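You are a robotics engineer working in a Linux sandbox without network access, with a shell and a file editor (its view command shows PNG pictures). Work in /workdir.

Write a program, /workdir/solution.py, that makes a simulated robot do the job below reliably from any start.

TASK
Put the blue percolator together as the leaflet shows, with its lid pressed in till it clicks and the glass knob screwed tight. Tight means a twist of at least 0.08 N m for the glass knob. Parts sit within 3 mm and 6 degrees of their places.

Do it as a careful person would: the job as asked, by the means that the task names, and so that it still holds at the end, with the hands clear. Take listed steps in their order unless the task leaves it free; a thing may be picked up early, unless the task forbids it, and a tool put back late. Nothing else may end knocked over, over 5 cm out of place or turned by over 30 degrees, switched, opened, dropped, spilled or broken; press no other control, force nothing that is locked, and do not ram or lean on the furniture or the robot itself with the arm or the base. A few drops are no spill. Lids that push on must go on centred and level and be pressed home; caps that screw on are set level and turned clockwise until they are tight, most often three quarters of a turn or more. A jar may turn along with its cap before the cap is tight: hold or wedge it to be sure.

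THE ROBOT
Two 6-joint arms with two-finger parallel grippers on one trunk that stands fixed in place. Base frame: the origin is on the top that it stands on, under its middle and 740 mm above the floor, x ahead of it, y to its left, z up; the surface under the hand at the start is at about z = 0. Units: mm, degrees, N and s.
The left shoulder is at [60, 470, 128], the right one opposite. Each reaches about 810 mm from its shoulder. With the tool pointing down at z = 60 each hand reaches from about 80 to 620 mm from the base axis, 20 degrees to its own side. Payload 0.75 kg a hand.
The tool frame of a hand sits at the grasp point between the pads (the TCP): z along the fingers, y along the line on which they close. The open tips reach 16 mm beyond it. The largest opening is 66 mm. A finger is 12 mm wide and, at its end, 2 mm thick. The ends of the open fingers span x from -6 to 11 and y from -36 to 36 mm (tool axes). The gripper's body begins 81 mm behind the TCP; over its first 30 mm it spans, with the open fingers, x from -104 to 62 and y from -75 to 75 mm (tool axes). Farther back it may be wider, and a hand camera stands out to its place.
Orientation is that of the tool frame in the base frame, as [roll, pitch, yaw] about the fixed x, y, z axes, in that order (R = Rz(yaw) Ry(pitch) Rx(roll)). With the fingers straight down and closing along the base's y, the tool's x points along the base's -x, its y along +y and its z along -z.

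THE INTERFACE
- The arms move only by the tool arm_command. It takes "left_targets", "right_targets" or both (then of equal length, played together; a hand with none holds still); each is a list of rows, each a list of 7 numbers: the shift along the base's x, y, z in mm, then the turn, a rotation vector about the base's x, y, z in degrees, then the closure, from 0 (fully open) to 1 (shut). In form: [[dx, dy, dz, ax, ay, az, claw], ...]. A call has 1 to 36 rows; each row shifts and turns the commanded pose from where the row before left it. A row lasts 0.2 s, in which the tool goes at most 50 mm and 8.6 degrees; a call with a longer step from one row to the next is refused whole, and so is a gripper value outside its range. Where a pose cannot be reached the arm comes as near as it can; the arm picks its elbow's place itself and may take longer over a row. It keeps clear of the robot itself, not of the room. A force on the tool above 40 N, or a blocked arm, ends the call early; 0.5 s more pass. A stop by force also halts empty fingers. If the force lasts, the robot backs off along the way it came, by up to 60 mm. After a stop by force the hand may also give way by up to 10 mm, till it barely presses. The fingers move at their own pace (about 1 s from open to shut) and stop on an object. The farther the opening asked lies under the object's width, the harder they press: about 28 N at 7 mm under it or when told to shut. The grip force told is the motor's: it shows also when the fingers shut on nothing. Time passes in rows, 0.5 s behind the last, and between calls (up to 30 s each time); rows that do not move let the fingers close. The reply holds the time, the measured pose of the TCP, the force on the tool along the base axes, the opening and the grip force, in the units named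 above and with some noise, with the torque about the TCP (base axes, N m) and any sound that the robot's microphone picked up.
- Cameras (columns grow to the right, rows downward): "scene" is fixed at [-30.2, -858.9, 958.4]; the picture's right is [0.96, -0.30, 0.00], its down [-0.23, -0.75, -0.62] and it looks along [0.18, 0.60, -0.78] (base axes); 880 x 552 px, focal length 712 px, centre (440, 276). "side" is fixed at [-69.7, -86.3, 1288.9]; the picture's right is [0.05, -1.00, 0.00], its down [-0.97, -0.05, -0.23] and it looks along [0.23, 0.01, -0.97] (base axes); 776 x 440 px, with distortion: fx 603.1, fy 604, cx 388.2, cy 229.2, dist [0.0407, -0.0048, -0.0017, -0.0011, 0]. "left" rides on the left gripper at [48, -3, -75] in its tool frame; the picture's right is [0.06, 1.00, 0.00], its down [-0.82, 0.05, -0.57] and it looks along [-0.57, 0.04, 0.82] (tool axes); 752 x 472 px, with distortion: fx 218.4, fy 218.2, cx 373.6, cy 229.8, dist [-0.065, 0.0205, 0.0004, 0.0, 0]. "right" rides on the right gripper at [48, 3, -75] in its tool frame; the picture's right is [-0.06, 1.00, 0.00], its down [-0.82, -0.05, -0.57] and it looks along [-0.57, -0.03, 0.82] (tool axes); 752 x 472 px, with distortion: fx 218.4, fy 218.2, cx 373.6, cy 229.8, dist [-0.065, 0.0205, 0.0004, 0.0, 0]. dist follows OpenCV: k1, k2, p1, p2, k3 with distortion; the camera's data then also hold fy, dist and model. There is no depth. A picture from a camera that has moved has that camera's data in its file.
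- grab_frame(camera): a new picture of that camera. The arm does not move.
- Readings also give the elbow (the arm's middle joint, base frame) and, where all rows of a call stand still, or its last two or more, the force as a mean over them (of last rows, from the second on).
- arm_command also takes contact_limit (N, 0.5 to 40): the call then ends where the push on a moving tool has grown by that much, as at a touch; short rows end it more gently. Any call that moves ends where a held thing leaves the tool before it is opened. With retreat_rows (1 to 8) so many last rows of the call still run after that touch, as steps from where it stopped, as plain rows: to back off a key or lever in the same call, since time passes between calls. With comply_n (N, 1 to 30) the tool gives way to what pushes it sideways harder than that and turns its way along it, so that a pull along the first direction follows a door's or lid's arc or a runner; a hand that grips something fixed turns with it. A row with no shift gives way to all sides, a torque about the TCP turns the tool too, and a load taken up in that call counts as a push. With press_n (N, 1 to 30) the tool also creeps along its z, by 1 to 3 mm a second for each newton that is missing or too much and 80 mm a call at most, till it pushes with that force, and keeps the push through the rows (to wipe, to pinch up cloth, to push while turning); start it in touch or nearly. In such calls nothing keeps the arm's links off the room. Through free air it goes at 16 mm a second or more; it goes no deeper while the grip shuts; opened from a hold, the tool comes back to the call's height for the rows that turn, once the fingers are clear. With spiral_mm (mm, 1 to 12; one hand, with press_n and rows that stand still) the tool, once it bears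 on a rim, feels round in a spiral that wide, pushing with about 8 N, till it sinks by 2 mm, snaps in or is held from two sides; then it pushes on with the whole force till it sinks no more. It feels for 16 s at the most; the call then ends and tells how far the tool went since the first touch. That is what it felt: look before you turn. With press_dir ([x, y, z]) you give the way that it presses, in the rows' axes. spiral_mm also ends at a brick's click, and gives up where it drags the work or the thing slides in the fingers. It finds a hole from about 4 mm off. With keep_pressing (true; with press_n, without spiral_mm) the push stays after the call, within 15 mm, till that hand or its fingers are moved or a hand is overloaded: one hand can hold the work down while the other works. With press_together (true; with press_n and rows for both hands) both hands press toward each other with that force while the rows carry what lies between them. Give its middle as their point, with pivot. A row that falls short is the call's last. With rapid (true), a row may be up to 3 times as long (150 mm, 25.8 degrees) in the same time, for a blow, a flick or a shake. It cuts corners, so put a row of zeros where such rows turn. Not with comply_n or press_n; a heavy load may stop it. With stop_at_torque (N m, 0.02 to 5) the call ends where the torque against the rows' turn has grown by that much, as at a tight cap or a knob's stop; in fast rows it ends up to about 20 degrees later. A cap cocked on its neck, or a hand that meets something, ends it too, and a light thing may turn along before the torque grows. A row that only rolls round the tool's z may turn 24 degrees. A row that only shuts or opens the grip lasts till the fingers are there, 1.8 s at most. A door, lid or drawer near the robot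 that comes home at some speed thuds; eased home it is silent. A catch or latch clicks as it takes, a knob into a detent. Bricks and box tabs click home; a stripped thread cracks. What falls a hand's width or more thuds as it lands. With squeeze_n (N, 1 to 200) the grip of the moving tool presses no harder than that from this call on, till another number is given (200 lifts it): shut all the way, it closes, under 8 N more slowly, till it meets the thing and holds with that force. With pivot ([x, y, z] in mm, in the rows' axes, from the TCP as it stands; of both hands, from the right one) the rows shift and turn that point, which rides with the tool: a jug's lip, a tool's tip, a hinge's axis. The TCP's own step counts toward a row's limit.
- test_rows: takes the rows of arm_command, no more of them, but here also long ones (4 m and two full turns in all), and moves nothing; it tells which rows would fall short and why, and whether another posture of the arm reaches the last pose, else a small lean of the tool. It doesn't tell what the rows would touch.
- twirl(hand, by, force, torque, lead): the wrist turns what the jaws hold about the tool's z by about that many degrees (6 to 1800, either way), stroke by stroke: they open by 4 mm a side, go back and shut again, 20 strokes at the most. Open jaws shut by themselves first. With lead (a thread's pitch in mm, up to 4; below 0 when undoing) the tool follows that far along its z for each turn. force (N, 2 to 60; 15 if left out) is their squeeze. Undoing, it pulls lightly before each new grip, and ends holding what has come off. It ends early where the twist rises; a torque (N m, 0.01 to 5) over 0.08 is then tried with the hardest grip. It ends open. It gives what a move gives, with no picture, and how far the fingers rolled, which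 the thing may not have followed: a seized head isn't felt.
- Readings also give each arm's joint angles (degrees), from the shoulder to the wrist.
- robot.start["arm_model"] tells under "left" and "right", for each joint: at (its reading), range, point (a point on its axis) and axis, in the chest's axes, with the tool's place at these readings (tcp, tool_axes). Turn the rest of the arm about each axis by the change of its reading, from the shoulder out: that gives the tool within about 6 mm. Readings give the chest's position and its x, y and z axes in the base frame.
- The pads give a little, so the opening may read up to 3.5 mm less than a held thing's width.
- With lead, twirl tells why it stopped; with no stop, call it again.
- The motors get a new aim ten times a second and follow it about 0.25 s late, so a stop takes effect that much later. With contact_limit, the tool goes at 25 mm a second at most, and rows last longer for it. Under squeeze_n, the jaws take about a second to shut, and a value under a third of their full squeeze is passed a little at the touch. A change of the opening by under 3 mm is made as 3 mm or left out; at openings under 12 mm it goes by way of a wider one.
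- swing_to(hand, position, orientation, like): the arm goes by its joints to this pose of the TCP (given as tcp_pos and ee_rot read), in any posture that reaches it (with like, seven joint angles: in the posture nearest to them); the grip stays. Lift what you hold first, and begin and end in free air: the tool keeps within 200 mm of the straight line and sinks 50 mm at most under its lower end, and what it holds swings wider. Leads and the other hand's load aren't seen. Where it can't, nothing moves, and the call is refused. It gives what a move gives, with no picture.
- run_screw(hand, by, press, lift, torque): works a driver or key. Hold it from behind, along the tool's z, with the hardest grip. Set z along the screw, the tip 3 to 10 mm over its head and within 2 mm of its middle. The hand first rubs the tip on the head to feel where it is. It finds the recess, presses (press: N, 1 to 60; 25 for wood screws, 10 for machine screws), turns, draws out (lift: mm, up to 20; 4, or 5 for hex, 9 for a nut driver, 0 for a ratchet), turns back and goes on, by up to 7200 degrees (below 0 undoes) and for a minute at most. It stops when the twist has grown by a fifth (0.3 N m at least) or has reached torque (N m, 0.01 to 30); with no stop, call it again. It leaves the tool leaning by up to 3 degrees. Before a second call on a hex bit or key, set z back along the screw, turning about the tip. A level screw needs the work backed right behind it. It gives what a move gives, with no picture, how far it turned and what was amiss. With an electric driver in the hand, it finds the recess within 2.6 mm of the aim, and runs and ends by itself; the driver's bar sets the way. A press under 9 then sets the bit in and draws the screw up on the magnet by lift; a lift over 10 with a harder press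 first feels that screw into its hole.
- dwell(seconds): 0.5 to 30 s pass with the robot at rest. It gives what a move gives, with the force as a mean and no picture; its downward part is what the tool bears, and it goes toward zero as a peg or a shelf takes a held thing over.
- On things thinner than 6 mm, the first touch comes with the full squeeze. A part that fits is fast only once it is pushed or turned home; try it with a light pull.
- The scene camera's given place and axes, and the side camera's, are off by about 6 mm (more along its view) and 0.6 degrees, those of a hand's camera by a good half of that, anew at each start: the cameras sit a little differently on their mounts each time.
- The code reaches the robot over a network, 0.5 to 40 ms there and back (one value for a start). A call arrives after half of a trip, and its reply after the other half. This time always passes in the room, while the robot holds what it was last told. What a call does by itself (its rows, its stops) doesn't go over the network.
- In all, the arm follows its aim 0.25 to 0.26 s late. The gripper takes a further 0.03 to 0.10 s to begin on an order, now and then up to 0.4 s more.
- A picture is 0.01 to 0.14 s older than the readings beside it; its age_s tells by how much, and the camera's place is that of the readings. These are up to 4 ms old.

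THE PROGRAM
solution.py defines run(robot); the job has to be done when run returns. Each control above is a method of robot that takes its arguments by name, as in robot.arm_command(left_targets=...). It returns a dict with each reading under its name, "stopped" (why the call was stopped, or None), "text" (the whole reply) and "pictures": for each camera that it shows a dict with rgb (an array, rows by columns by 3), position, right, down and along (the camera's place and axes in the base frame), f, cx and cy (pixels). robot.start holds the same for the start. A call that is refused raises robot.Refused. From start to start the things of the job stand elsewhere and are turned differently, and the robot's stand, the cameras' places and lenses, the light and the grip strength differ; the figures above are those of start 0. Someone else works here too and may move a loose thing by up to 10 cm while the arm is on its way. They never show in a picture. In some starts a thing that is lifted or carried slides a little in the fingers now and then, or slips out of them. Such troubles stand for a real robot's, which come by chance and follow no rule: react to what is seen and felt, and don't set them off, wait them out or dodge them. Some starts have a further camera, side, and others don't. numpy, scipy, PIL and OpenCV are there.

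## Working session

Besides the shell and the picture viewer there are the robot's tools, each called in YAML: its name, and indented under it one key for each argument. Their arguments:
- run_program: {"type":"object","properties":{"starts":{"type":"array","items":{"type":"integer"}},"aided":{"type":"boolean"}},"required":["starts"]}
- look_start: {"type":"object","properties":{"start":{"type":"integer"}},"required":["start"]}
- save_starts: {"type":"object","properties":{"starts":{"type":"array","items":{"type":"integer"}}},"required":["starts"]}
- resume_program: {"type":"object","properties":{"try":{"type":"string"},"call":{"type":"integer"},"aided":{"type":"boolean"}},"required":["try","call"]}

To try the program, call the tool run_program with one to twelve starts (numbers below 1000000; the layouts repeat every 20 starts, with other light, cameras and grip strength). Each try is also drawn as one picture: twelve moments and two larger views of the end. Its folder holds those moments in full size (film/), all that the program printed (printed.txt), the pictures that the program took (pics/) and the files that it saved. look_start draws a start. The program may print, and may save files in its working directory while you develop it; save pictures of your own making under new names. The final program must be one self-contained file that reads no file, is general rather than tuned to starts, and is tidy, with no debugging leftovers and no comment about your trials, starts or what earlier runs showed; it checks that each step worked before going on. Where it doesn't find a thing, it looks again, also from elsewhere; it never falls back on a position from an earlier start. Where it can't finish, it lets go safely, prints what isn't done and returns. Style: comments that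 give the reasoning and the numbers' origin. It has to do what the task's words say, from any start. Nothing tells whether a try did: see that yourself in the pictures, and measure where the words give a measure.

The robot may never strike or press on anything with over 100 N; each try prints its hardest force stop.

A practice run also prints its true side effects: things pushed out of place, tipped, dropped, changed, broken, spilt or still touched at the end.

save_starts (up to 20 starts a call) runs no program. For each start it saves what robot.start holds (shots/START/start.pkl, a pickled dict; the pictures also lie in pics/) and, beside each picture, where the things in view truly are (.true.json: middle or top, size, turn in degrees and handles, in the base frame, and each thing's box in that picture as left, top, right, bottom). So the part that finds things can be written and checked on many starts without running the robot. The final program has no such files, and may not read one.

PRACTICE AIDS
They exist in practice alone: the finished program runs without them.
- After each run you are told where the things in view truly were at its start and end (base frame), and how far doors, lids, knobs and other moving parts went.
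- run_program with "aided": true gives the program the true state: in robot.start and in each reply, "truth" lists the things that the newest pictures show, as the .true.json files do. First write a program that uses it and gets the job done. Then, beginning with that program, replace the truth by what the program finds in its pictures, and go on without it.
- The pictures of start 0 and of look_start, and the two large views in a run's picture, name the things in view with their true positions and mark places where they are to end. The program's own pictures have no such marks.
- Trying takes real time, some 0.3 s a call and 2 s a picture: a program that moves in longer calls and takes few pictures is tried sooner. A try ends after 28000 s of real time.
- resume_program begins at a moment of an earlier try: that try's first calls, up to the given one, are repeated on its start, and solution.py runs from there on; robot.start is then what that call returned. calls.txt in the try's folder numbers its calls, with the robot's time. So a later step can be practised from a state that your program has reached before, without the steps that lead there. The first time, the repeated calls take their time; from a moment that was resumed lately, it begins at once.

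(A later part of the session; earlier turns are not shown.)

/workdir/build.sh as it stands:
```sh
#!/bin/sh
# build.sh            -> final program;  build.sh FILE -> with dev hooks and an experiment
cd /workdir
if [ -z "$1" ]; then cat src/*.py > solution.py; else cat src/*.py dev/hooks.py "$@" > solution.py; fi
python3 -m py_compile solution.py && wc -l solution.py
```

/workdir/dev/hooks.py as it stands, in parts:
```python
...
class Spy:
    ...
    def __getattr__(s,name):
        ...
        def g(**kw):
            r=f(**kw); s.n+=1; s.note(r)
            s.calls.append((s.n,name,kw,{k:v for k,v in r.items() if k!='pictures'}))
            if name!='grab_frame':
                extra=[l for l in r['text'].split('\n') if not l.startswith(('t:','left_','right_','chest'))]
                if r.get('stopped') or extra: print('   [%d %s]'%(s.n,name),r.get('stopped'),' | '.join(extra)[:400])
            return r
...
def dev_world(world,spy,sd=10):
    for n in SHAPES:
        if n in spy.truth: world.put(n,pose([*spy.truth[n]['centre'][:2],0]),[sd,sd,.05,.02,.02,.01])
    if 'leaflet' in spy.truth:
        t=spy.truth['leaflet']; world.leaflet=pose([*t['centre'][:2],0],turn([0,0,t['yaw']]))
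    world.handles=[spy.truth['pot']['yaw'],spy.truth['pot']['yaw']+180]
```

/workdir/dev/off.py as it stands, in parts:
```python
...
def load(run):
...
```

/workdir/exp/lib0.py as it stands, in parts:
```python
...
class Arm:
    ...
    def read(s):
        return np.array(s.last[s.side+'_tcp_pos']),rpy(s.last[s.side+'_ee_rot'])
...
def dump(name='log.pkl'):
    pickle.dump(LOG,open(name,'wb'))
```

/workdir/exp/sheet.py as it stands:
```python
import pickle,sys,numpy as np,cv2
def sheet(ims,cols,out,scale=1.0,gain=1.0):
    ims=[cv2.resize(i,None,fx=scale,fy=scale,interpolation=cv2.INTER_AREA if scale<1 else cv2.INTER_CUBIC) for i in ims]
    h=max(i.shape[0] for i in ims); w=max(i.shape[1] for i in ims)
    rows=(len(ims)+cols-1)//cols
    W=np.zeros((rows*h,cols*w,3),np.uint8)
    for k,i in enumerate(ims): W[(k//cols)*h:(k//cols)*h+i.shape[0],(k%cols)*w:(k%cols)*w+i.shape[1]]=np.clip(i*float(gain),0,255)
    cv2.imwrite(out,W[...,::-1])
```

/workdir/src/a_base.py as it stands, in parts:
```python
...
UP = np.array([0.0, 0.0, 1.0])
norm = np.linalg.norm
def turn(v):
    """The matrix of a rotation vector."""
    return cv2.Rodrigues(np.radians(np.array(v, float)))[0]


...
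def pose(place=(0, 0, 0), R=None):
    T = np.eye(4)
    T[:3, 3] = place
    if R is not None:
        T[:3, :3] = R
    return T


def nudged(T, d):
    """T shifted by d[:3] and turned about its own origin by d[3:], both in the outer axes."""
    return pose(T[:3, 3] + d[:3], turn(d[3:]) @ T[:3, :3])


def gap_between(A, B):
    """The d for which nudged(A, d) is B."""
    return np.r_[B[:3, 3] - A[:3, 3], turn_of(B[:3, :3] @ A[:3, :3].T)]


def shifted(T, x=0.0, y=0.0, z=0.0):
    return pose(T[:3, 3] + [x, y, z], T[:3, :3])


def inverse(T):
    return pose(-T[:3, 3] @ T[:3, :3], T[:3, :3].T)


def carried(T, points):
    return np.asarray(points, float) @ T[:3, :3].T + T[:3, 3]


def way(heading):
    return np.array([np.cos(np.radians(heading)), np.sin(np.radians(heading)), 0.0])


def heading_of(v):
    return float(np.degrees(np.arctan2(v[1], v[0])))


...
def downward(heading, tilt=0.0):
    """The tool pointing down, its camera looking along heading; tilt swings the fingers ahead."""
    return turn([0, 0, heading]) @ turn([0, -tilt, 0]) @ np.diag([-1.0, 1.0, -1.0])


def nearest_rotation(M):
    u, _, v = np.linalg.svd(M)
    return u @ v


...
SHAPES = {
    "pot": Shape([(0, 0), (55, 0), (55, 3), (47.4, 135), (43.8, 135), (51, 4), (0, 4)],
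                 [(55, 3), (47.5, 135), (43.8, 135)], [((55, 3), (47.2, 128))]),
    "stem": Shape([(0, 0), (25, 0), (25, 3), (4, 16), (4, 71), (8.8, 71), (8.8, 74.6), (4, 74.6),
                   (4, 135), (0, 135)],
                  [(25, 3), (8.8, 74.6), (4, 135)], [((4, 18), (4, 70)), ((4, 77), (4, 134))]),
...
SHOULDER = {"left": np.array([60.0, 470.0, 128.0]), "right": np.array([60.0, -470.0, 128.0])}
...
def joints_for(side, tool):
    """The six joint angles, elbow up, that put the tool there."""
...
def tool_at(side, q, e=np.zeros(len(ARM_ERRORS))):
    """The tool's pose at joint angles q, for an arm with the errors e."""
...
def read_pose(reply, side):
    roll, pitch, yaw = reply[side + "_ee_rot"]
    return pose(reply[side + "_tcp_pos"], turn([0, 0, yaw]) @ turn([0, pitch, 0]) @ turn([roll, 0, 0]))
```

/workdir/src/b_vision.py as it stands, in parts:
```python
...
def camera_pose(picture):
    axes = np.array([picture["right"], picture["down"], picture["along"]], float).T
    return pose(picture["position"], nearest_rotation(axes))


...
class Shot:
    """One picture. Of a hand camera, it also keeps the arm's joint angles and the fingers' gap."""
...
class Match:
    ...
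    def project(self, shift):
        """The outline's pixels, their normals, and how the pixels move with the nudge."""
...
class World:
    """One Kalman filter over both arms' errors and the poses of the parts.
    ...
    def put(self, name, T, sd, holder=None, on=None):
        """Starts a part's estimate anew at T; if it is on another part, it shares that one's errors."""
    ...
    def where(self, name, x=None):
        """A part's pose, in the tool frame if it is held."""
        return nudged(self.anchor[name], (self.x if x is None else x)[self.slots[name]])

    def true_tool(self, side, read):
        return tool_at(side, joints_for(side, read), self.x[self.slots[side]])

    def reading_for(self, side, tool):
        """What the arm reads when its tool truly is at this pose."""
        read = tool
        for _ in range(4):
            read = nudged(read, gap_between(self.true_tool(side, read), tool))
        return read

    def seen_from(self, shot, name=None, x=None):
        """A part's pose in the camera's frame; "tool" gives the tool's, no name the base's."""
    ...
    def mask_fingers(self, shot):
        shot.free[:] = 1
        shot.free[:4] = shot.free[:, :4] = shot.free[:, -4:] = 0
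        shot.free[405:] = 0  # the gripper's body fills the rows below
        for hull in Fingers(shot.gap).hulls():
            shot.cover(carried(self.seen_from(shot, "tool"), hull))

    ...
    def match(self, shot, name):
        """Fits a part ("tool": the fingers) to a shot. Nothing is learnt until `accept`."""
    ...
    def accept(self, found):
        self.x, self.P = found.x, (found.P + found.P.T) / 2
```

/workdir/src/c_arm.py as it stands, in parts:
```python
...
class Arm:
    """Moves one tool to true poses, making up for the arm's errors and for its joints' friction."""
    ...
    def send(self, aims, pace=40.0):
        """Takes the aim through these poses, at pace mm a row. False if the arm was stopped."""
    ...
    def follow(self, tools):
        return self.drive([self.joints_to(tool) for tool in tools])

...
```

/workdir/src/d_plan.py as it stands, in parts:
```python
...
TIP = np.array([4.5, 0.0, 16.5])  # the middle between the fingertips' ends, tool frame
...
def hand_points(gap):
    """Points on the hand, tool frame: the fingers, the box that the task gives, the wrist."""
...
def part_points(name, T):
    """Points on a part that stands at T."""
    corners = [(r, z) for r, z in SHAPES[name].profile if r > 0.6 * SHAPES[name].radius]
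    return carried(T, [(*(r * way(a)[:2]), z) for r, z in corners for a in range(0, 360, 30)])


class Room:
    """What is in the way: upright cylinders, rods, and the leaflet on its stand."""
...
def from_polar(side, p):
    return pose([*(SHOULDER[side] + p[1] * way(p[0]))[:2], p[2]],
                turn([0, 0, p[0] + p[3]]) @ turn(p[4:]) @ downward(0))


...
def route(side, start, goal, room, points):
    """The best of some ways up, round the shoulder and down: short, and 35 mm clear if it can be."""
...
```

```bash
cd /workdir && sed -i "s/if not l.startswith(('t:','left_','right_','chest'))/if not l.startswith(('t:','left_','right_','chest','left joints allow','right joints allow'))/" dev/hooks.py && grep -v 'joints allow' runs/008_start8/printed.txt | cut -c1-220; cat > tmp/an.py <<'EOF'
exec(open('/workdir/dev/off.py').read())
C=pickle.load(open('runs/008_start8/calls.pkl','rb'))
st=pickle.load(open('shots/8/start.pkl','rb'))
aim=read_pose(st,'right')
for n,name,kw,r in C[:40]:
    for row in kw['right_targets']: aim=nudged(aim,np.array(row[:6]))
    q=joints_for('right',read_pose(r,'right')); qa=joints_for('right',aim)
    print(n,len(kw['right_targets']),qa,q,qa-q)
EOF
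python3 tmp/an.py
```

```text
['stopped', 'text', 't', 'left_tcp_pos', 'left_ee_rot', 'left_ft_force', 'left_wrist_torque', 'left_finger_gap', 'left_grasp_force', 'left_joint angles', 'left_elbow', 'right_tcp_pos', 'right_ee_rot', 'right_ft_force', '
route 0.00s 13 [10.61  1.33  1.55  1.49  2.77  2.67  2.02] [ 0.1  -0.02  0.13] [ 0.52 -0.85  0.3  -0.72  0.    1.28] [ 0.18 -1.61 -0.47 -2.08 -0.51  0.43]
   down xy [0.42 1.19 1.57 1.53 0.36 0.62 0.76 0.94 1.27 0.85] z [-0.73 -1.43 -0.02  0.68 -1.23 -0.63 -1.93  1.27  0.47 -1.12]
route 0.00s 14 [1.07 1.06 2.06 1.67 0.73 0.57 1.02] [-0.09 -0.11 -0.  ] [ 0.24 -0.04  0.01  1.26  0.58 -0.02] [-0.15 -0.9  -0.75 -0.1   0.07 -0.87]
   down xy [0.28 1.52 1.78 1.04 0.43 0.45 0.49 0.61 0.38 0.4 ] z [-0.91 -0.11 -0.69  0.09  1.39 -1.41 -0.92  0.59 -1.2   0.59]
route 0.00s 6 [5.4  2.   2.21 0.98 0.99 1.26 1.52] [ 0.11 -0.17  0.16] [0.18 0.25 0.4  1.08 0.24 0.48] [-0.16 -0.53 -0.37 -0.28 -0.35 -0.37]
   down xy [2.07 1.14 0.92 0.4  0.87 1.31 0.65 0.48 0.58 0.49] z [-0.48 -0.09  0.1   0.73  0.6  -0.67  0.22  0.09 -1.38 -0.48]
route 0.00s 7 [4.25 3.57 3.67 1.86 1.38 1.66 2.31] [ 0.   -0.   -0.69] [0.2  0.08 0.05 1.14 0.28 0.88] [-0.14 -0.68 -0.72 -0.22 -0.23  0.03]
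   down xy [0.83 0.24 1.28 1.06 0.49 0.92 1.68 2.93 0.53 0.68] z [ 0.8  -1.6  -0.25  1.98  1.27  1.4  -2.49 -1.57  2.18 -0.81]
route 0.00s 7 [2.49 2.09 4.93 1.72 0.85 0.91 1.12] [0.15 0.37 0.88] [ 0.14  0.34 -0.05  1.34  0.54  0.12] [-0.2  -0.55 -0.82 -0.02  0.03 -0.73]
   down xy [0.65 0.74 1.55 1.59 0.38 1.15 1.21 1.45 1.96 0.99] z [-0.79  0.21 -0.99  1.81  0.12 -1.39  2.73  0.41  1.2  -0.37]
route 0.00s 18 [5.53 1.17 1.25 0.67 0.27 1.63 4.04] [ 0.13 -0.29  0.01] [ 0.68 -0.23  0.7   0.57 -0.22  0.68] [ 0.34 -1.   -0.06 -0.82 -0.73 -0.17]
   down xy [0.91 1.24 1.46 0.26 0.85 0.77 0.73 0.45 1.26 0.81] z [-0.53  0.65 -4.   -0.69  0.77  0.66 -0.31 -1.13 -0.63  1.16]
route 0.00s 12 [2.37 4.23 4.08 3.99 3.6  4.19 4.58] [ 0.69  0.7  -0.49] [ 0.32 -0.4   0.39  1.16  0.43  0.83] [-0.02 -1.17 -0.66 -0.2  -0.08 -0.02]
   down xy [4.58 3.54 4.91 5.39 5.05 4.45 4.51 3.88 2.91 3.1 ] z [ 0.65  0.95 -2.32  0.05 -0.33  1.33  0.36 -2.05  1.08  0.82]
route 0.00s 12 [3.24 0.98 3.62 3.71 4.23 5.54 1.8 ] [-1.1  -0.28 -0.46] [ 0.33 -0.66  0.46  0.3  -0.03  0.61] [-0.01 -1.48 -0.3  -1.06 -0.55 -0.24]
   down xy [2.36 2.83 3.69 5.2  4.73 3.98 4.38 3.79 4.22 3.93] z [ 1.81 -0.09 -0.3  -0.54 -0.   -0.79 -1.    0.17  0.01 -0.02]
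1 16 [ 25.79  15.64  71.87   0.8   92.19 -54.34] [ 25.45  17.08  71.79   1.47  93.03 -54.6 ] [ 0.34 -1.43  0.08 -0.67 -0.84  0.26]
2 1 [ 25.93  14.66  70.73  -0.8   91.65 -53.34] [ 25.44  15.91  71.8    0.06  91.87 -53.76] [ 0.49 -1.25 -1.07 -0.86 -0.23  0.42]
3 1 [ 26.05  15.61  70.35  -0.8   92.77 -53.34] [ 25.55  16.02  71.27  -0.12  92.55 -53.66] [ 0.51 -0.41 -0.92 -0.68  0.22  0.32]
4 1 [ 26.15  15.72  71.21  -0.8   92.77 -53.34] [ 25.6   15.95  71.41  -0.08  92.7  -53.61] [ 0.56 -0.24 -0.2  -0.72  0.07  0.27]
5 1 [ 26.19  15.98  70.27  -0.8   92.77 -53.34] [ 25.79  16.35  70.6   -0.14  93.03 -53.72] [ 0.4  -0.36 -0.33 -0.66 -0.26  0.38]
6 1 [ 25.72  14.97  71.85  -0.8   91.72 -53.34] [ 25.67  16.33  71.56  -0.16  92.23 -53.63] [ 0.05 -1.36  0.29 -0.64 -0.51  0.29]
7 1 [ 25.71  14.58  71.93  -0.8   91.72 -53.34] [ 25.54  16.19  71.64  -0.08  92.24 -53.77] [ 0.18 -1.61  0.3  -0.72 -0.51  0.43]
8 1 [ 26.15  15.42  72.04  -0.8   91.72 -53.34] [ 25.55  16.13  71.8   -0.    92.07 -53.75] [ 0.6  -0.71  0.24 -0.8  -0.35  0.42]
9 1 [ 26.19  14.44  72.86  -0.8   90.97 -53.34] [ 25.71  16.11  72.27   0.04  91.84 -53.79] [ 0.48 -1.67  0.6  -0.84 -0.87  0.45]
10 1 [ 25.72  14.37  73.81  -0.8   89.87 -53.34] [ 25.35  16.02  73.24   0.08  90.68 -53.85] [ 0.37 -1.65  0.57 -0.88 -0.81  0.51]
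11 1 [ 26.26  14.39  74.37  -0.8   89.36 -53.34] [ 25.75  15.93  74.08   0.08  89.93 -53.75] [ 0.51 -1.54  0.28 -0.88 -0.57  0.41]
12 1 [ 25.72  15.45  74.37  -0.8   89.36 -53.34] [ 25.6   15.91  74.32  -0.06  89.69 -53.7 ] [ 0.13 -0.45  0.04 -0.74 -0.33  0.37]
13 1 [ 26.09  15.59  74.97  -0.8   88.7  -53.34] [ 25.73  15.89  75.03  -0.12  88.92 -53.57] [ 0.36 -0.3  -0.06 -0.68 -0.22  0.23]
14 1 [ 25.67  15.76  75.42  -0.8   88.25 -53.34] [ 25.58  16.13  75.    -0.14  88.84 -53.62] [ 0.09 -0.37  0.41 -0.66 -0.6   0.28]
15 1 [ 26.08  14.94  76.44  -0.8   87.3  -53.34] [ 25.69  16.07  76.28  -0.02  87.79 -53.7 ] [ 0.39 -1.13  0.16 -0.78 -0.49  0.37]
16 1 [ 25.65  15.73  76.72  -0.8   86.85 -53.34] [ 25.49  16.1   76.65  -0.14  87.22 -53.7 ] [ 0.16 -0.37  0.07 -0.66 -0.38  0.36]
17 1 [ 26.16  15.77  77.16  -0.8   86.4  -53.34] [ 25.48  16.1   76.92   0.02  86.84 -53.92] [ 0.67 -0.34  0.24 -0.82 -0.44  0.58]
18 15 [15.75 -5.28 86.18 -0.82 97.76 12.32] [16.12 -4.41 86.06 -0.84 97.82 12.4 ] [-0.37 -0.86  0.12  0.02 -0.06 -0.08]
19 1 [15.22 -4.48 85.42  0.02 98.27 10.82] [15.36 -4.52 86.22  0.18 97.66 10.88] [-0.14  0.04 -0.8  -0.16  0.61 -0.07]
20 1 [15.68 -3.33 84.38  0.02 99.32 10.82] [15.56 -3.56 85.07  0.27 98.84 10.8 ] [ 0.12  0.23 -0.7  -0.25  0.48  0.02]
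21 1 [15.19 -4.68 86.01  0.02 98.16 10.82] [15.32 -3.81 85.78  0.16 98.3  10.85] [-0.13 -0.87  0.23 -0.14 -0.14 -0.03]
22 1 [15.7  -4.94 86.1   0.02 98.16 10.82] [15.41 -4.   85.86  0.22 98.2  10.84] [ 0.29 -0.94  0.24 -0.2  -0.04 -0.02]
23 1 [15.74 -5.08 86.18  0.02 98.16 10.82] [15.51 -4.17 85.88  0.2  98.25 10.73] [ 0.24 -0.9   0.3  -0.18 -0.09  0.08]
24 1 [15.36 -4.24 86.2   0.02 98.16 10.82] [15.52 -4.2  86.19  0.12 98.1  10.83] [-0.15 -0.04  0.01 -0.1   0.07 -0.02]
25 1 [15.36 -4.26 86.63  0.02 97.67 10.82] [15.52 -4.19 86.41  0.12 97.87 10.74] [-0.16 -0.07  0.22 -0.1  -0.19  0.07]
26 1 [15.35 -5.2  87.49  0.02 96.83 10.82] [15.2  -4.28 87.24  0.22 97.11 10.42] [ 0.16 -0.91  0.25 -0.2  -0.28  0.39]
27 1 [15.95 -5.28 88.18  0.02 96.16 12.14] [15.82 -4.36 87.79  0.06 96.36 12.02] [ 0.13 -0.92  0.39 -0.04 -0.2   0.11]
28 1 [15.35 -5.34 88.96  0.02 95.66 10.16] [15.51 -4.53 88.71  0.02 95.92 10.21] [-0.16 -0.81  0.25  0.   -0.26 -0.05]
29 1 [15.76 -4.52 89.46  0.02 95.01 11.7 ] [15.58 -4.47 89.47  0.1  94.98 11.29] [ 0.17 -0.05 -0.   -0.08  0.02  0.4 ]
30 1 [15.36 -4.38 89.62  0.02 95.01 10.45] [15.45 -4.45 89.48  0.2  94.93 10.66] [-0.08  0.08  0.14 -0.18  0.08 -0.21]
31 1 [15.72 -5.38 90.6   0.02 94.13 10.45] [15.51 -4.51 90.22  0.23 94.45 10.43] [ 0.21 -0.88  0.38 -0.21 -0.32  0.02]
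32 1 [15.36 -5.49 91.47  0.02 93.21 11.77] [15.44 -4.71 91.31  0.1  93.39 11.64] [-0.08 -0.78  0.16 -0.08 -0.17  0.13]
33 1 [15.79 -4.66 91.85  0.02 92.78 10.17] [15.43 -4.77 91.6   0.18 93.04  9.84] [ 0.35  0.11  0.26 -0.16 -0.26  0.33]
34 1 [15.83 -4.56 92.55  0.02 92.12 12.08] [15.41 -4.72 92.46  0.31 92.3  11.32] [ 0.42  0.15  0.09 -0.29 -0.18  0.75]
35 6 [ 27.89 -19.94 102.23  -1.65  97.36  -4.68] [ 27.65 -19.37 101.67  -1.3   97.49  -4.83] [ 0.25 -0.57  0.56 -0.35 -0.13  0.15]
36 1 [ 27.4  -19.01 102.7   -0.29  96.85  -4.68] [ 27.58 -19.4  102.46  -0.22  97.12  -4.64] [-0.18  0.39  0.24 -0.08 -0.27 -0.03]
37 1 [ 28.08 -18.7  101.55  -0.29  96.85  -4.68] [ 27.83 -18.76 101.66  -0.11  97.19  -4.58] [ 0.25  0.06 -0.11 -0.18 -0.34 -0.1 ]
38 1 [ 27.48 -19.74 102.69  -0.29  96.85  -4.68] [ 27.36 -19.19 102.24   0.08  97.16  -5.03] [ 0.12 -0.55  0.45 -0.38 -0.31  0.36]
39 1 [ 27.87 -18.85 101.74  -0.29  96.85  -3.37] [ 27.62 -19.17 102.16  -0.01  97.2   -3.78] [ 0.25  0.32 -0.43 -0.28 -0.35  0.41]
40 1 [ 27.4  -18.71 101.59  -0.29  96.85  -5.02] [ 27.14 -18.96 101.96   0.08  97.2   -5.15] [ 0.26  0.25 -0.37 -0.38 -0.35  0.13]
```

```bash
cd /workdir && cat > exp/e6.py <<'EOF'
def run(robot):
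    spy=Spy(robot); W=World(); dev_world(W,spy)
    a=Arm(spy,'right',W); out=[]
    g=from_polar('right',np.array([20,400,230,0,0,0,0.]))
    a.follow(route('right',a.tool,g,Room(W),hand_points(66)))
    q=joints_for('right',a.aim)
    for j in (0,1,2,4):
        for d in [0.12]*14+[-0.12]*22+[0.12]*14+[0]*2:
            q=q+d*np.eye(6)[j]; a.send([tool_at('right',q)]); out.append((j,q.copy(),a.joints.copy(),a.reply['right_joint angles'],a.reply['t']))
    pickle.dump(out,open('sweep.pkl','wb'))
EOF
./build.sh exp/e6.py
```

```text
816 solution.py
```

run_program:
  starts: [8]
  aided: true

```text
start 8: the program ran to its end; ended at 152 s after 209 calls; force stops 0; side effects: none; picture: runs/009_start8/film.png
truly, at the start (base frame, mm): percolator pot middle [223.0, -169.0, 68.0], turned -24.0 degrees; pump stem middle [337.0, 134.0, 68.0], turned 83.0 degrees; percolator basket middle [242.0, 144.0, 23.0], turned -80.0 degrees; spreader plate middle [372.0, 302.0, 9.0], turned 55.0 degrees; percolator lid middle [361.0, -354.0, 14.0], turned 100.0 degrees; glass knob middle [234.0, -498.0, 15.0], turned 166.0 degrees; leaflet middle [608.0, -425.0, 133.0], turned -86.0 degrees
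truly, at the end (base frame, mm): percolator pot middle [223.0, -169.0, 68.0], turned -24.0 degrees; pump stem middle [337.0, 134.0, 68.0], turned 83.0 degrees; percolator basket middle [242.0, 144.0, 23.0], turned -80.0 degrees; spreader plate middle [372.0, 302.0, 9.0], turned 55.0 degrees; percolator lid middle [361.0, -354.0, 14.0], turned 100.0 degrees; glass knob middle [234.0, -498.0, 15.0], turned 166.0 degrees; leaflet middle [608.0, -425.0, 133.0], turned -86.0 degrees
```

```bash
cd /workdir && cat > dev/plot.py <<'EOF'
import numpy as np,cv2
COL=[(200,0,0),(0,140,0),(0,0,220),(200,120,0),(150,0,150),(0,150,150),(0,0,0)]
def plot(series,size=(480,360),title='',xl=None,yl=None):
    im=np.full((size[1],size[0],3),255,np.uint8)
    X=np.concatenate([np.asarray(s[0],float) for s in series]);Y=np.concatenate([np.asarray(s[1],float) for s in series])
    xl=xl or (X.min(),X.max()+1e-9); yl=yl or (Y.min(),Y.max()+1e-9)
    f=lambda x,y:(int(45+(x-xl[0])/(xl[1]-xl[0])*(size[0]-55)),int(size[1]-22-(y-yl[0])/(yl[1]-yl[0])*(size[1]-42)))
    for k in range(5):
        x=xl[0]+k*(xl[1]-xl[0])/4;y=yl[0]+k*(yl[1]-yl[0])/4
        cv2.line(im,f(x,yl[0]),f(x,yl[1]),(220,220,220));cv2.line(im,f(xl[0],y),f(xl[1],y),(220,220,220))
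        cv2.putText(im,'%.3g'%x,(f(x,0)[0]-15,size[1]-5),0,.35,(0,0,0));cv2.putText(im,'%.3g'%y,(2,f(xl[0],y)[1]),0,.35,(0,0,0))
    for k,s in enumerate(series):
        P=[f(x,y) for x,y in zip(s[0],s[1])]
        if len(s)<3: cv2.polylines(im,[np.array(P)],False,COL[k%7],1,cv2.LINE_AA)
        for p in P: cv2.circle(im,p,2,COL[k%7],-1)
    cv2.putText(im,title,(50,14),0,.45,(0,0,0)); return im
EOF
cat > tmp/an.py <<'EOF'
exec(open('/workdir/dev/off.py').read()); exec(open('/workdir/dev/plot.py').read())
O=pickle.load(open(sorted(glob.glob('runs/*/sweep.pkl'))[-1],'rb')); ims=[]
for j in (0,1,2,4):
    A=np.array([o[1] for o in O if o[0]==j]);Q=np.array([o[2] for o in O if o[0]==j]);J=np.array([o[3] for o in O if o[0]==j])[:,[0,1,3,4,5,6]]
    ims.append(plot([(A[:,j]-A[0,j],Q[:,j]-A[0,j]),(A[:,j]-A[0,j],J[:,j]-A[0,j])],title='j%d'%(j+1)))
    ims.append(plot([(np.arange(len(A)),Q[:,k]-Q[0,k]) for k in range(6) if k!=j],title='others'))
sheet(ims,2,'tmp/a.png',scale=.9)
EOF
python3 tmp/an.py
```

```text
(no output)
```

View /workdir/tmp/a.png

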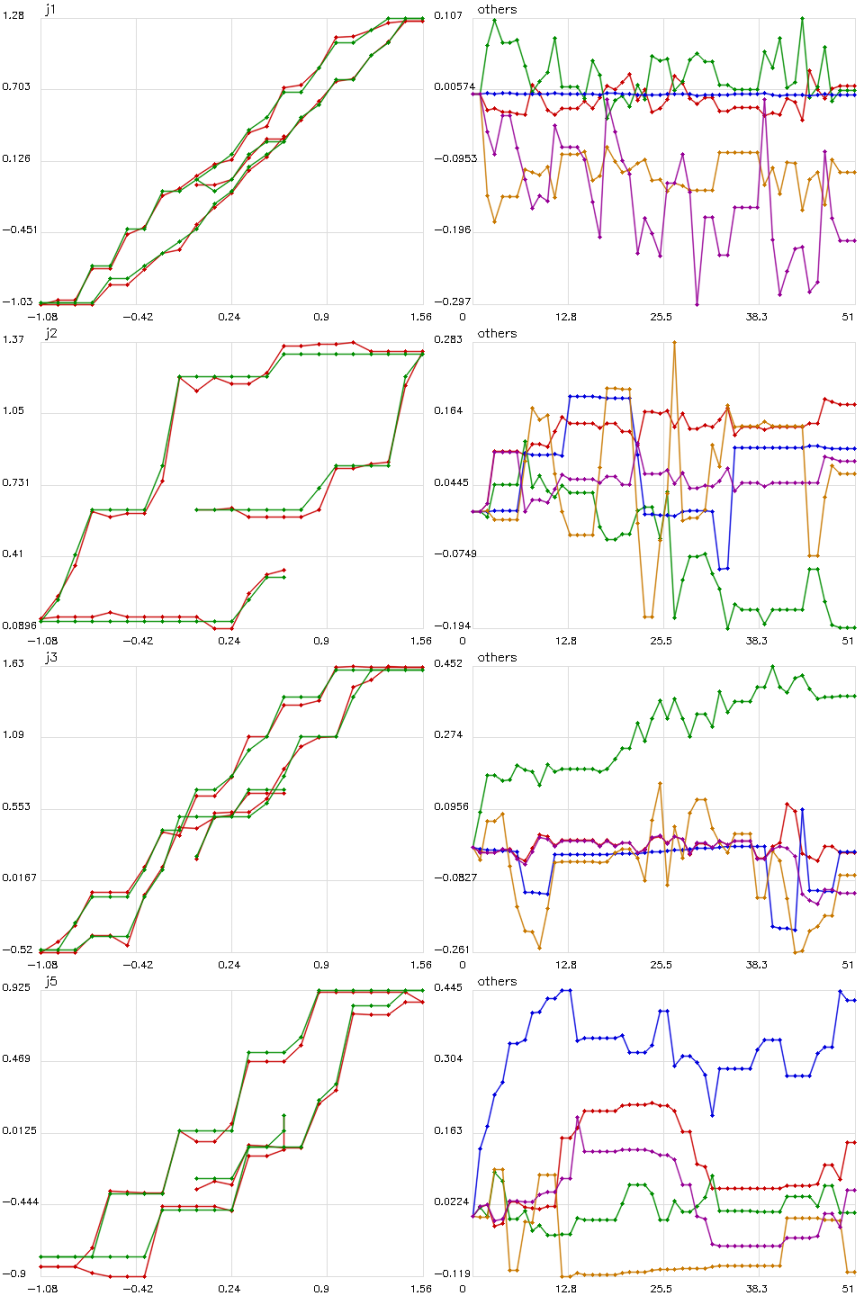

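```bash
cd /workdir && cat > exp/e6.py <<'EOF'
def run(robot):
    spy=Spy(robot); W=World(); dev_world(W,spy)
    a=Arm(spy,'right',W); out=[]; rng=np.random.default_rng(0)
    g=from_polar('right',np.array([0,350,190,0,0,0,0.]))
    a.follow(route('right',a.tool,g,Room(W),hand_points(66)))
    q0=joints_for('right',a.aim); b=np.array([1.2,-2,-1.5,2.5,1.5,1.5])
    for mode in (1,2,4):
        for k in range(16):
            q=q0+rng.uniform(-.5,.5,6)
            path=[q+b,q+b]+[q+b*(1-(i+1)/mode) for i in range(mode)]
            a.send([tool_at('right',p) for p in path]); r0=a.read; j0=a.joints.copy()
            a.send([a.aim]); r1=a.read
            a.send([tool_at('right',q+np.eye(6)[1]*d) for d in (.5,1,1.5)]); 
            out.append((mode,q,j0,r0,r1,a.read,a.joints.copy()))
    pickle.dump(out,open('sweep.pkl','wb'))
EOF
./build.sh exp/e6.py
```

```text
821 solution.py
```

run_program:
  starts: [8]
  aided: true

```text
start 8: the program ran to its end; ended at 159 s after 145 calls; force stops 0; side effects: none; picture: runs/010_start8/film.png
truly, at the start (base frame, mm): percolator pot middle [223.0, -169.0, 68.0], turned -24.0 degrees; pump stem middle [337.0, 134.0, 68.0], turned 83.0 degrees; percolator basket middle [242.0, 144.0, 23.0], turned -80.0 degrees; spreader plate middle [372.0, 302.0, 9.0], turned 55.0 degrees; percolator lid middle [361.0, -354.0, 14.0], turned 100.0 degrees; glass knob middle [234.0, -498.0, 15.0], turned 166.0 degrees; leaflet middle [608.0, -425.0, 133.0], turned -86.0 degrees
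truly, at the end (base frame, mm): percolator pot middle [223.0, -169.0, 68.0], turned -24.0 degrees; pump stem middle [337.0, 134.0, 68.0], turned 83.0 degrees; percolator basket middle [242.0, 144.0, 23.0], turned -80.0 degrees; spreader plate middle [372.0, 302.0, 9.0], turned 55.0 degrees; percolator lid middle [361.0, -354.0, 14.0], turned 100.0 degrees; glass knob middle [234.0, -498.0, 15.0], turned 166.0 degrees; leaflet middle [608.0, -425.0, 133.0], turned -86.0 degrees
```

```bash
cd /workdir && cat > tmp/an.py <<'EOF'
exec(open('/workdir/dev/off.py').read()); exec(open('/workdir/dev/plot.py').read())
O=pickle.load(open(sorted(glob.glob('runs/*/sweep.pkl'))[-1],'rb')); ims=[]
for mode in (1,2,4):
    o=[x for x in O if x[0]==mode]
    E=np.array([x[2]-x[1] for x in o]); print(mode,'joint err',E.mean(0),E.std(0))
    E=np.array([carried(x[3],TIP)-carried(tool_at('right',x[1]),TIP) for x in o]); print('  tip err',E.mean(0),E.std(0))
    E=np.array([carried(x[4],TIP)-carried(x[3],TIP) for x in o]); print('  creep',E.mean(0),E.std(0))
    E=np.array([carried(x[5],TIP)-carried(x[4],TIP) for x in o]); print('  j2 down',E.mean(0),E.std(0))
    E=np.array([x[6]-x[2] for x in o]); print('  j2 down joints',E.mean(0),E.std(0))
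for j in range(6):
    ims.append(plot([([x[1][j] for x in O if x[0]==m],[x[2][j] for x in O if x[0]==m],0) for m in (1,2,4)],size=(400,300),title='j%d'%(j+1)))
sheet(ims,3,'tmp/a.png')
EOF
python3 tmp/an.py
```

```text
1 joint err [-0.17 -0.28 -0.1   0.57  0.19 -0.26] [0.1  0.18 0.24 0.11 0.16 0.13]
  tip err [-0.47  1.07  2.23] [1.02 0.53 0.62]
  creep [ 0.14 -0.43 -0.67] [0.21 0.22 0.37]
  j2 down [ 0.75 -0.58 -9.41] [0.89 0.47 0.59]
  j2 down joints [ 0.04  1.46  0.25 -0.33 -0.29  0.04] [0.08 0.16 0.18 0.12 0.2  0.12]
2 joint err [-0.21 -0.34  0.23  0.53 -0.13 -0.23] [0.14 0.11 0.17 0.17 0.16 0.24]
  tip err [-0.76  0.74  0.91] [0.42 0.59 0.65]
  creep [-0.01 -0.24 -0.33] [0.15 0.2  0.2 ]
  j2 down [ 0.91 -0.75 -9.57] [0.27 0.6  0.79]
  j2 down joints [-0.01  1.51  0.16 -0.24 -0.19 -0.05] [0.11 0.12 0.12 0.19 0.15 0.17]
4 joint err [-0.29 -0.16  0.01  0.52  0.06 -0.36] [0.14 0.19 0.18 0.13 0.15 0.17]
  tip err [-0.39  0.22  0.94] [0.7  0.69 0.58]
  creep [ 0.13 -0.23 -0.3 ] [0.16 0.26 0.3 ]
  j2 down [ 0.95 -0.93 -9.59] [0.52 0.3  0.67]
  j2 down joints [-0.05  1.5   0.17 -0.22 -0.25 -0.06] [0.09 0.16 0.14 0.14 0.15 0.11]
```

View /workdir/tmp/a.png

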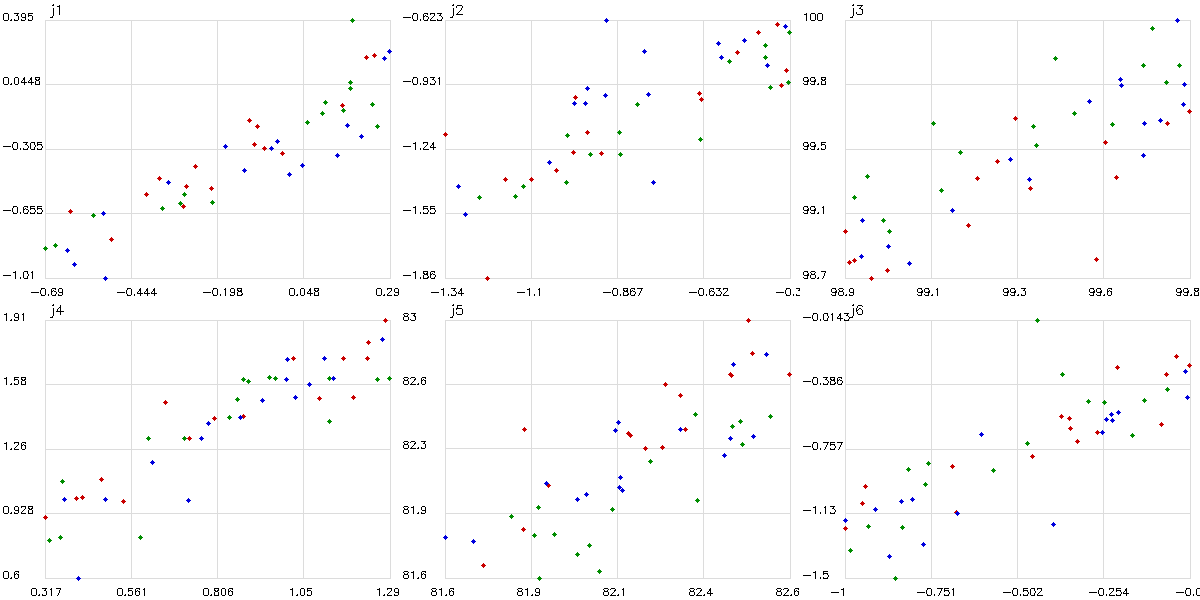

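```bash
cd /workdir && grep -n -A12 'steps\|S=\[' exp/e2.py | head -40; cat > tmp/an.py <<'EOF'
exec(open('/workdir/dev/off.py').read()); exec(open('/workdir/dev/plot.py').read())
for s in (8,2):
    O=pickle.load(open(f'runs/004_start{s}/steps.pkl','rb')); print(len(O),O[0])
EOF
python3 tmp/an.py
```

```text
11:    S=[]
12-    def rec(): S.append((arm.p.copy(),arm.R.copy(),{k:v for k,v in arm.last.items() if k.startswith(arm.side) or k=='t'}))
13-    v=np.array([-u[1],u[0],0]); u3=np.r_[u,0]; z=np.array([0,0,1.])
14-    for d in (u3,v,z):
15-        for s in [1]*6+[-1]*12+[1]*6:
16-            arm.move(arm.p+s*d); rec()
17-            if len(S)%6==0: arm.snap('small')
18-    for k in range(6):
19-        arm.last=robot.dwell(seconds=1.0); rec()
20-    for k in range(24):
21-        yaw=h+rng.uniform(-70,70); w=np.array([np.cos(np.radians(yaw)),np.sin(np.radians(yaw))])
22-        p=np.array([*(c[:2]-w*rng.uniform(20,90)),rng.uniform(175,230)])
23-        Rr=down(yaw,rng.uniform(-10,15))@rv([rng.uniform(-12,12),0,0])
--
25:    pickle.dump(S,open('steps.pkl','wb'))
26-    dump()
102 (array([ 194.9 , -220.88,  185.  ]), array([[-0.48, -0.88,  0.  ],
       [-0.88,  0.48,  0.  ],
       [ 0.  ,  0.  , -1.  ]]), {'t': 6.7, 'right_tcp_pos': [195.4, -222.9, 184.0], 'right_ee_rot': [179.6, -0.6, -118.4], 'right_ft_force': [2.6, 4.6, 2.8], 'right_wrist_torque': [-0.25, 0.1, 0.0], 'right_finger_gap': 66.0, 'right_grasp_force': 0.1, 'right_joint angles': [61.0, -13.5, 0.0, 113.0, 0.4, 81.1, -0.7], 'right_elbow': [53.9, -480.0, 433.8], "right joints allow a turn about the tool's z of": [170.0, -170.0]})
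102 (array([218.3 , 126.58, 185.  ]), array([[-0.42,  0.91,  0.  ],
       [ 0.91,  0.42,  0.  ],
       [ 0.  ,  0.  , -1.  ]]), {'t': 9.9, 'left_tcp_pos': [217.7, 126.7, 180.4], 'left_ee_rot': [-179.2, -1.0, 114.9], 'left_ft_force': [1.5, -3.9, -1.7], 'left_wrist_torque': [0.04, 0.07, -0.03], 'left_finger_gap': 66.0, 'left_grasp_force': 0.1, 'left_joint angles': [64.9, 4.7, 0.0, 93.3, 0.8, 83.0, -0.3], 'left_elbow': [95.9, 394.0, 422.2], "left joints allow a turn about the tool's z of": [170.0, -170.0]})
```

```bash
cd /workdir && cat > tmp/an.py <<'EOF'
exec(open('/workdir/dev/off.py').read()); exec(open('/workdir/dev/plot.py').read())
ims=[]
for s,side in ((8,'right'),(2,'left'),(7,'right'),(16,'right')):
    O=pickle.load(open(f'runs/004_start{s}/steps.pkl','rb'))[:78]
    u=O[1][0]-O[0][0]; B=np.array([u,np.cross(UP,u),UP])
    C=np.array([o[0]-O[0][0] for o in O])@B.T; R=np.array([np.array(o[2][side+'_tcp_pos'])-O[0][0] for o in O])@B.T
    ims.append(plot([(range(78),R[:,k]) for k in range(3)]+[(range(78),C[:,k],0) for k in range(3)],size=(620,400)))
sheet(ims,2,'tmp/a.png')
EOF
python3 tmp/an.py
```

```text
(no output)
```

View /workdir/tmp/a.png

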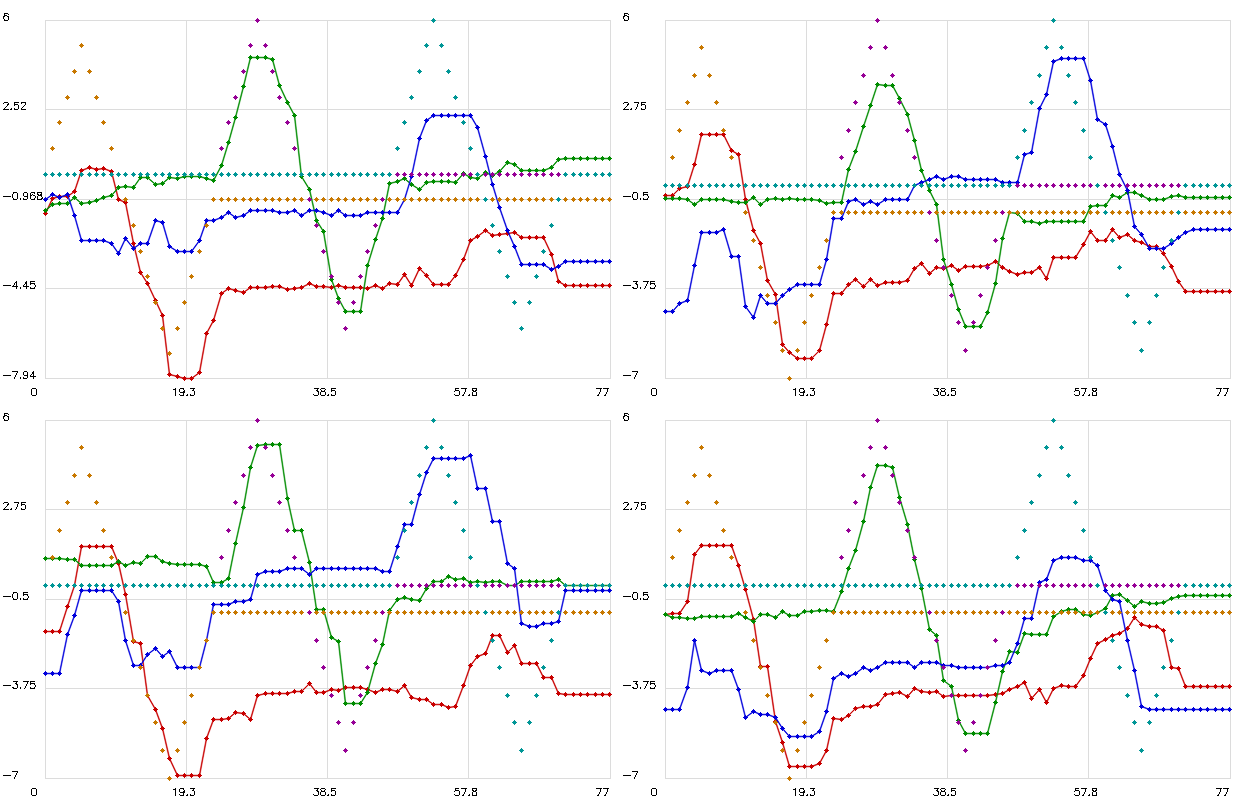

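```bash
cd /workdir && cat > src/c_arm.py <<'EOF'
# ---------------------------------------------------------------- moving an arm

OPEN = 66.0


class Arm:
    """Moves one tool to true poses, making up for the arm's errors and for its joints' friction.

    The rows move the `aim`; the tool trails it by `lead`, give or take 3 mm of friction.
    """

    def __init__(self, robot, side, world):
        self.robot, self.side, self.world = robot, side, world
        self.mounts = [inverse(read_pose(robot.start, side)) @ camera_pose(robot.start["pictures"][side])]
        self.take(robot.start)
        self.aim, self.lead, self.claw = self.read, np.zeros(6), 1 - self.gap / OPEN

    def take(self, reply):
        self.reply, self.read, self.gap = reply, read_pose(reply, self.side), reply[self.side + "_finger_gap"]

    @property
    def tool(self):
        """The tool's true pose, as far as it is known."""
        return self.world.true_tool(self.side, self.read)

    def call(self, control, **arguments):
        """Runs a control that moves the arm in its own way, so that the aim has to be guessed anew."""
        self.take(getattr(self.robot, control)(**arguments))
        self.aim = nudged(self.read, self.lead)
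        return self.reply

    def rows(self, steps, **options):
        rows = [[*map(float, step), float(self.claw)] for step in steps]
        return self.call("arm_command", **{self.side + "_targets": rows}, **options)

    def send(self, aims):
        """Takes the aim through these poses. False if the arm was stopped."""
        steps, aim = [], self.aim
        for last, this in zip([aim] + aims, aims):
            step = gap_between(last, this)
            count = int(max(norm(step[:3]) / 45, norm(step[3:]) / 8.4)) + 1
            steps += [step / count] * count
        for first in range(0, len(steps), 36):
            if self.rows(steps[first:first + 36])["stopped"]:
                return False
        self.aim = aims[-1]
        return True

    def grip(self, gap):
        """Sets the fingers; 0 shuts them on a part with the full 28 N."""
        self.claw = 1 - min(gap, OPEN) / OPEN
        self.send([self.aim] * 3)

    def follow(self, tools):
        """A free move through these true poses; it ends within about 3 mm of the last."""
        done = self.send([nudged(self.world.reading_for(self.side, T), self.lead) for T in tools])
        self.lead += 0.4 * (gap_between(self.read, self.aim) - self.lead)
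        return done

    def rise(self, height):
        """Straight up from where the aim is, which keeps the fingers from swerving."""
        step = gap_between(self.read, self.world.reading_for(self.side, shifted(self.tool, z=height)))
        count = int(height / 15) + 1
        return self.send([nudged(self.aim, step * (k + 1) / count) for k in range(count)])

    def miss(self, goal, point):
        """From where this point of the tool is to where it should be."""
        return carried(goal, point) - carried(self.tool, point)

    def push_aim(self, shift, twist, point):
        """Shifts the aim, and turns it about this point of the tool."""
        lever = self.aim[:3, :3] @ point
        return self.send([nudged(self.aim, np.r_[shift + lever - turn(twist) @ lever, twist])])

    def sideways(self, miss, within):
        """The correction of a level miss. Outward and across, different joints stick, so each is
        left alone once it is near enough, and else gets at least 0.5 mm, to get through the backlash."""
        out = way(joints_for(self.side, self.read)[0])
        parts = [(axis, miss @ axis) for axis in (out, np.cross(UP, out))]
        return sum((axis * np.sign(m) * max(0.8 * abs(m), 0.5) for axis, m in parts if abs(m) > within),
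                   np.zeros(3))

    def settle(self, goal, point, within, height=1.5):
        """Corrects until this point of the tool is near its place in the goal, sideways and in height."""
        for _ in range(30):
            miss, twist = self.miss(goal, point), gap_between(self.tool, goal)[3:]
            shift = self.sideways(miss, within) + UP * 0.8 * miss[2] * (abs(miss[2]) > height)
            twist *= 0.8 * (abs(twist) > [0.7, 0.7, 3])
            if not shift.any() and not twist.any():
                return True
            if not self.push_aim(shift, twist, point):
                break
        return False

    def lower(self, goal, point, step, within):
        """Sinks to the goal in steps; returns how far above it the tool was held up.

        It counts as held up when the aim sinks 7 mm and the tool doesn't. That is more than the
        backlash, and at 1.7 N a millimetre it presses with 12 N at the most.
        """
        idle = 0.0
        while idle < 7 and (left := -self.miss(goal, point)[2]) > 0.7:
            sink = min(step, max(0.8 * left, 1.0))
            if not self.push_aim(self.sideways(self.miss(goal, point), within) - UP * sink, np.zeros(3), point):
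                break
            idle = max(0.0, idle + sink - 1.5 * (left + self.miss(goal, point)[2]))
        return -self.miss(goal, point)[2]

    def shoot(self):
        """A picture of the hand's camera, taken at rest."""
        self.send([self.aim])
        picture = self.robot.grab_frame(camera=self.side)["pictures"][self.side]
        # Where the readings put the camera on the tool is noisy by 0.1 mm; the mean is not.
        self.mounts.append(inverse(self.read) @ camera_pose(picture))
        mean = np.mean(self.mounts, axis=0)
        return Shot(picture, self.side, pose(mean[:3, 3], nearest_rotation(mean[:3, :3])), self.gap)


EOF
cat >> dev/hooks.py <<'EOF'
def dev_draw(shot,ms,tag,n):
    im=((shot.rgb/255)**.75*255).astype(np.uint8); z=2
    out=cv2.resize(im[:430,126:626],None,fx=z,fy=z,interpolation=cv2.INTER_CUBIC)
    for name,m,ok in ms:
        if m.count:
            for q in m.project(m.shift)[0]: cv2.circle(out,tuple(np.round(((q-[126,0]+.5)*z-.5)*16).astype(int)),14,(255,0,0) if ok else (255,255,0),-1,cv2.LINE_AA,4)
    out=out[::-1,::-1].copy()
    t='%d %s '%(n,tag)+' '.join('%s %.2f'%(a,m.share) for a,m,ok in ms if m.count)
    cv2.putText(out,t,(4,24),0,.8,(0,0,0),4); cv2.putText(out,t,(4,24),0,.8,(255,255,0),2)
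    os.makedirs('dbg',exist_ok=True); cv2.imwrite('dbg/%04d.jpg'%n,out[...,::-1],[1,88])
EOF
cat > exp/e7.py <<'EOF'
GRIP={'stem':(122,8),'basket':(27,15),'plate':(10,20),'lid':(22,33.6),'knob':(10.5,33)}
SEAT={'stem':4,'basket':78.6,'plate':118,'lid':129,'knob':150}
import copy
def look(a,W,spy,tag,only=None):
    s=a.shoot(); ms=[]; before=(W.x.copy(),W.P.copy(),dict(W.anchor),dict(W.holder))
    if not any(h==a.side for h in W.holder.values()) and tag=='hover':
        m=W.match(s,'tool'); ok=m.share>.6
        if ok: W.accept(m)
        ms.append(('fing',m,ok))
    W.mask_fingers(s)
    for n in sorted((n for n in W.anchor if W.holder[n] in (None,a.side)),key=lambda n:norm(W.seen_from(s,n)[:3,3])):
        if norm(W.seen_from(s,n)[:3,3])>400 or (only and n not in only): continue
        m=W.match(s,n); ok=m.count>25 and m.share>(.3 if n=='knob' else .4)
        if ok: W.accept(m)
        ms.append((n,m,ok))
    print(spy.n,tag,' '.join('%s %.2f/%d/s%.0f'%(n,m.share,m.count,m.surprise) for n,m,ok in ms if m.count))
    dev_draw(s,ms,tag,spy.n); spy.shots.append((spy.n,tag,a.side,s.mount,s.gap,before,copy.deepcopy(spy.truth)))
def travel(a,W,goal,held=None):
    pts=hand_points(a.gap)
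    if held: pts=np.vstack([pts,part_points(held,W.where(held))])
    a.follow(route(a.side,a.tool,goal,Room(W),pts))
def tr(spy,n): t=spy.truth[n]; return '%s c%s tilt %s yaw %s z%s'%(n,t['centre'],t['tilt'],t['yaw'],t['foot_top_z'])
def pick(a,W,spy,n):
    z,width=GRIP[n]; h=heading_of(W.where(n)[:3,3]-SHOULDER[a.side]); R=downward(h)
    tip=TIP-[4.5*(n=='knob'),0,0]
    g=lambda up:pose(W.where(n)[:3,3]+[0,0,z+up]-R@tip,R)
    top=SHAPES[n].height-z
    a.grip(min(66,width+26) if n!='basket' else 32)
    travel(a,W,g(top+70)); look(a,W,spy,'hover')
    a.follow([g(top+15)]); look(a,W,spy,'near')
    a.settle(g(top+8),TIP,1.0); print('held up',a.lower(g(0),TIP,6,1.0),a.miss(g(0),TIP)); look(a,W,spy,'at')
    a.grip(0); print('gap',a.gap,a.reply[a.side+'_grasp_force'])
    W.put(n,inverse(a.tool)@W.where(n),[1,1,1,1.5,1.5,1.5],holder=a.side); print('in hand',W.where(n)[:3,3])
    a.rise(40); look(a,W,spy,'lifted'); print('in hand',W.where(n)[:3,3],W.where(n)[:3,2],'gap',a.gap,tr(spy,n))
def place_pose(a,W,n,target,h):
    # tool pose that puts the held part upright at target, camera heading h
    P=W.where(n); R=downward(h); ax=R@P[:3,2]; v=np.cross(ax,UP)
    R=turn(v/max(norm(v),1e-9)*np.degrees(np.arcsin(norm(v))))@R
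    return pose(target-R@P[:3,3],R)
def insert(a,W,spy,n,off=(0,0)):
    h=heading_of(W.where('pot')[:3,3]-SHOULDER[a.side])
    def mouth():
        if n in('basket','plate'): return carried(W.where('stem'),UP*135)
        if n=='knob': return carried(W.where('lid'),UP*28)
        return carried(W.where('pot'),UP*135)
    g=lambda up,out=0:place_pose(a,W,n,mouth()+UP*up+way(h)*(out+off[0])+way(h+90)*off[1],h)
    peek={'stem':0,'basket':42,'plate':42,'lid':45,'knob':32}[n]
    travel(a,W,g(14,peek),n); look(a,W,spy,'peek'); print('in hand',W.where(n)[:3,3],W.where(n)[:3,2],'gap',a.gap,tr(spy,n))
    a.follow([g(10)]); look(a,W,spy,'over'); pt=W.where(n)[:3,3]
    k=spy.n; print('settle',a.settle(g(5),pt,.35,2),spy.n-k,a.miss(g(5),pt))
    depth=SEAT[n]-mouth()[2]
    if n=='stem':
        a.lower(g(depth+20),pt,15,1.5); look(a,W,spy,'deep'); a.settle(g(depth+12),pt,.6,2)
    else:
        for up in (2,0,-2,-4,-6):
            if up>=depth:
                k=spy.n; r=a.lower(g(up),pt,2,.35); print('  enter',up,'held up %.1f'%r,a.miss(g(up),pt),spy.n-k,a.reply[a.side+'_ft_force'])
    r=a.lower(g(depth-3),pt,5,.8); print('held up',r,'part z',(a.tool@W.where(n))[:3,3],a.reply[a.side+'_ft_force']); look(a,W,spy,'down'); print(tr(spy,n))
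    T=a.tool@W.where(n); a.grip(GRIP[n][1]+12); W.put(n,pose([*W.where('pot')[:2,3],T[2,3]]),[1,1,1.5,.7,.7,.1],on='pot')
    a.rise(45); look(a,W,spy,'after'); print(tr(spy,n),tr(spy,'pot'),W.where(n)[:3,3],W.where(n)[:3,2],W.where('pot')[:3,3])
def run(robot):
    spy=Spy(robot); W=World(); dev_world(W,spy)
    a=Arm(spy,'right',W); a.grip(66)
    try:
        for n in ('stem','basket','plate','lid'):
            pick(a,W,spy,n); insert(a,W,spy,n)
    finally: pickle.dump((spy.calls,spy.shots),open('calls.pkl','wb'))
EOF
./build.sh exp/e7.py
```

```text
871 solution.py
```

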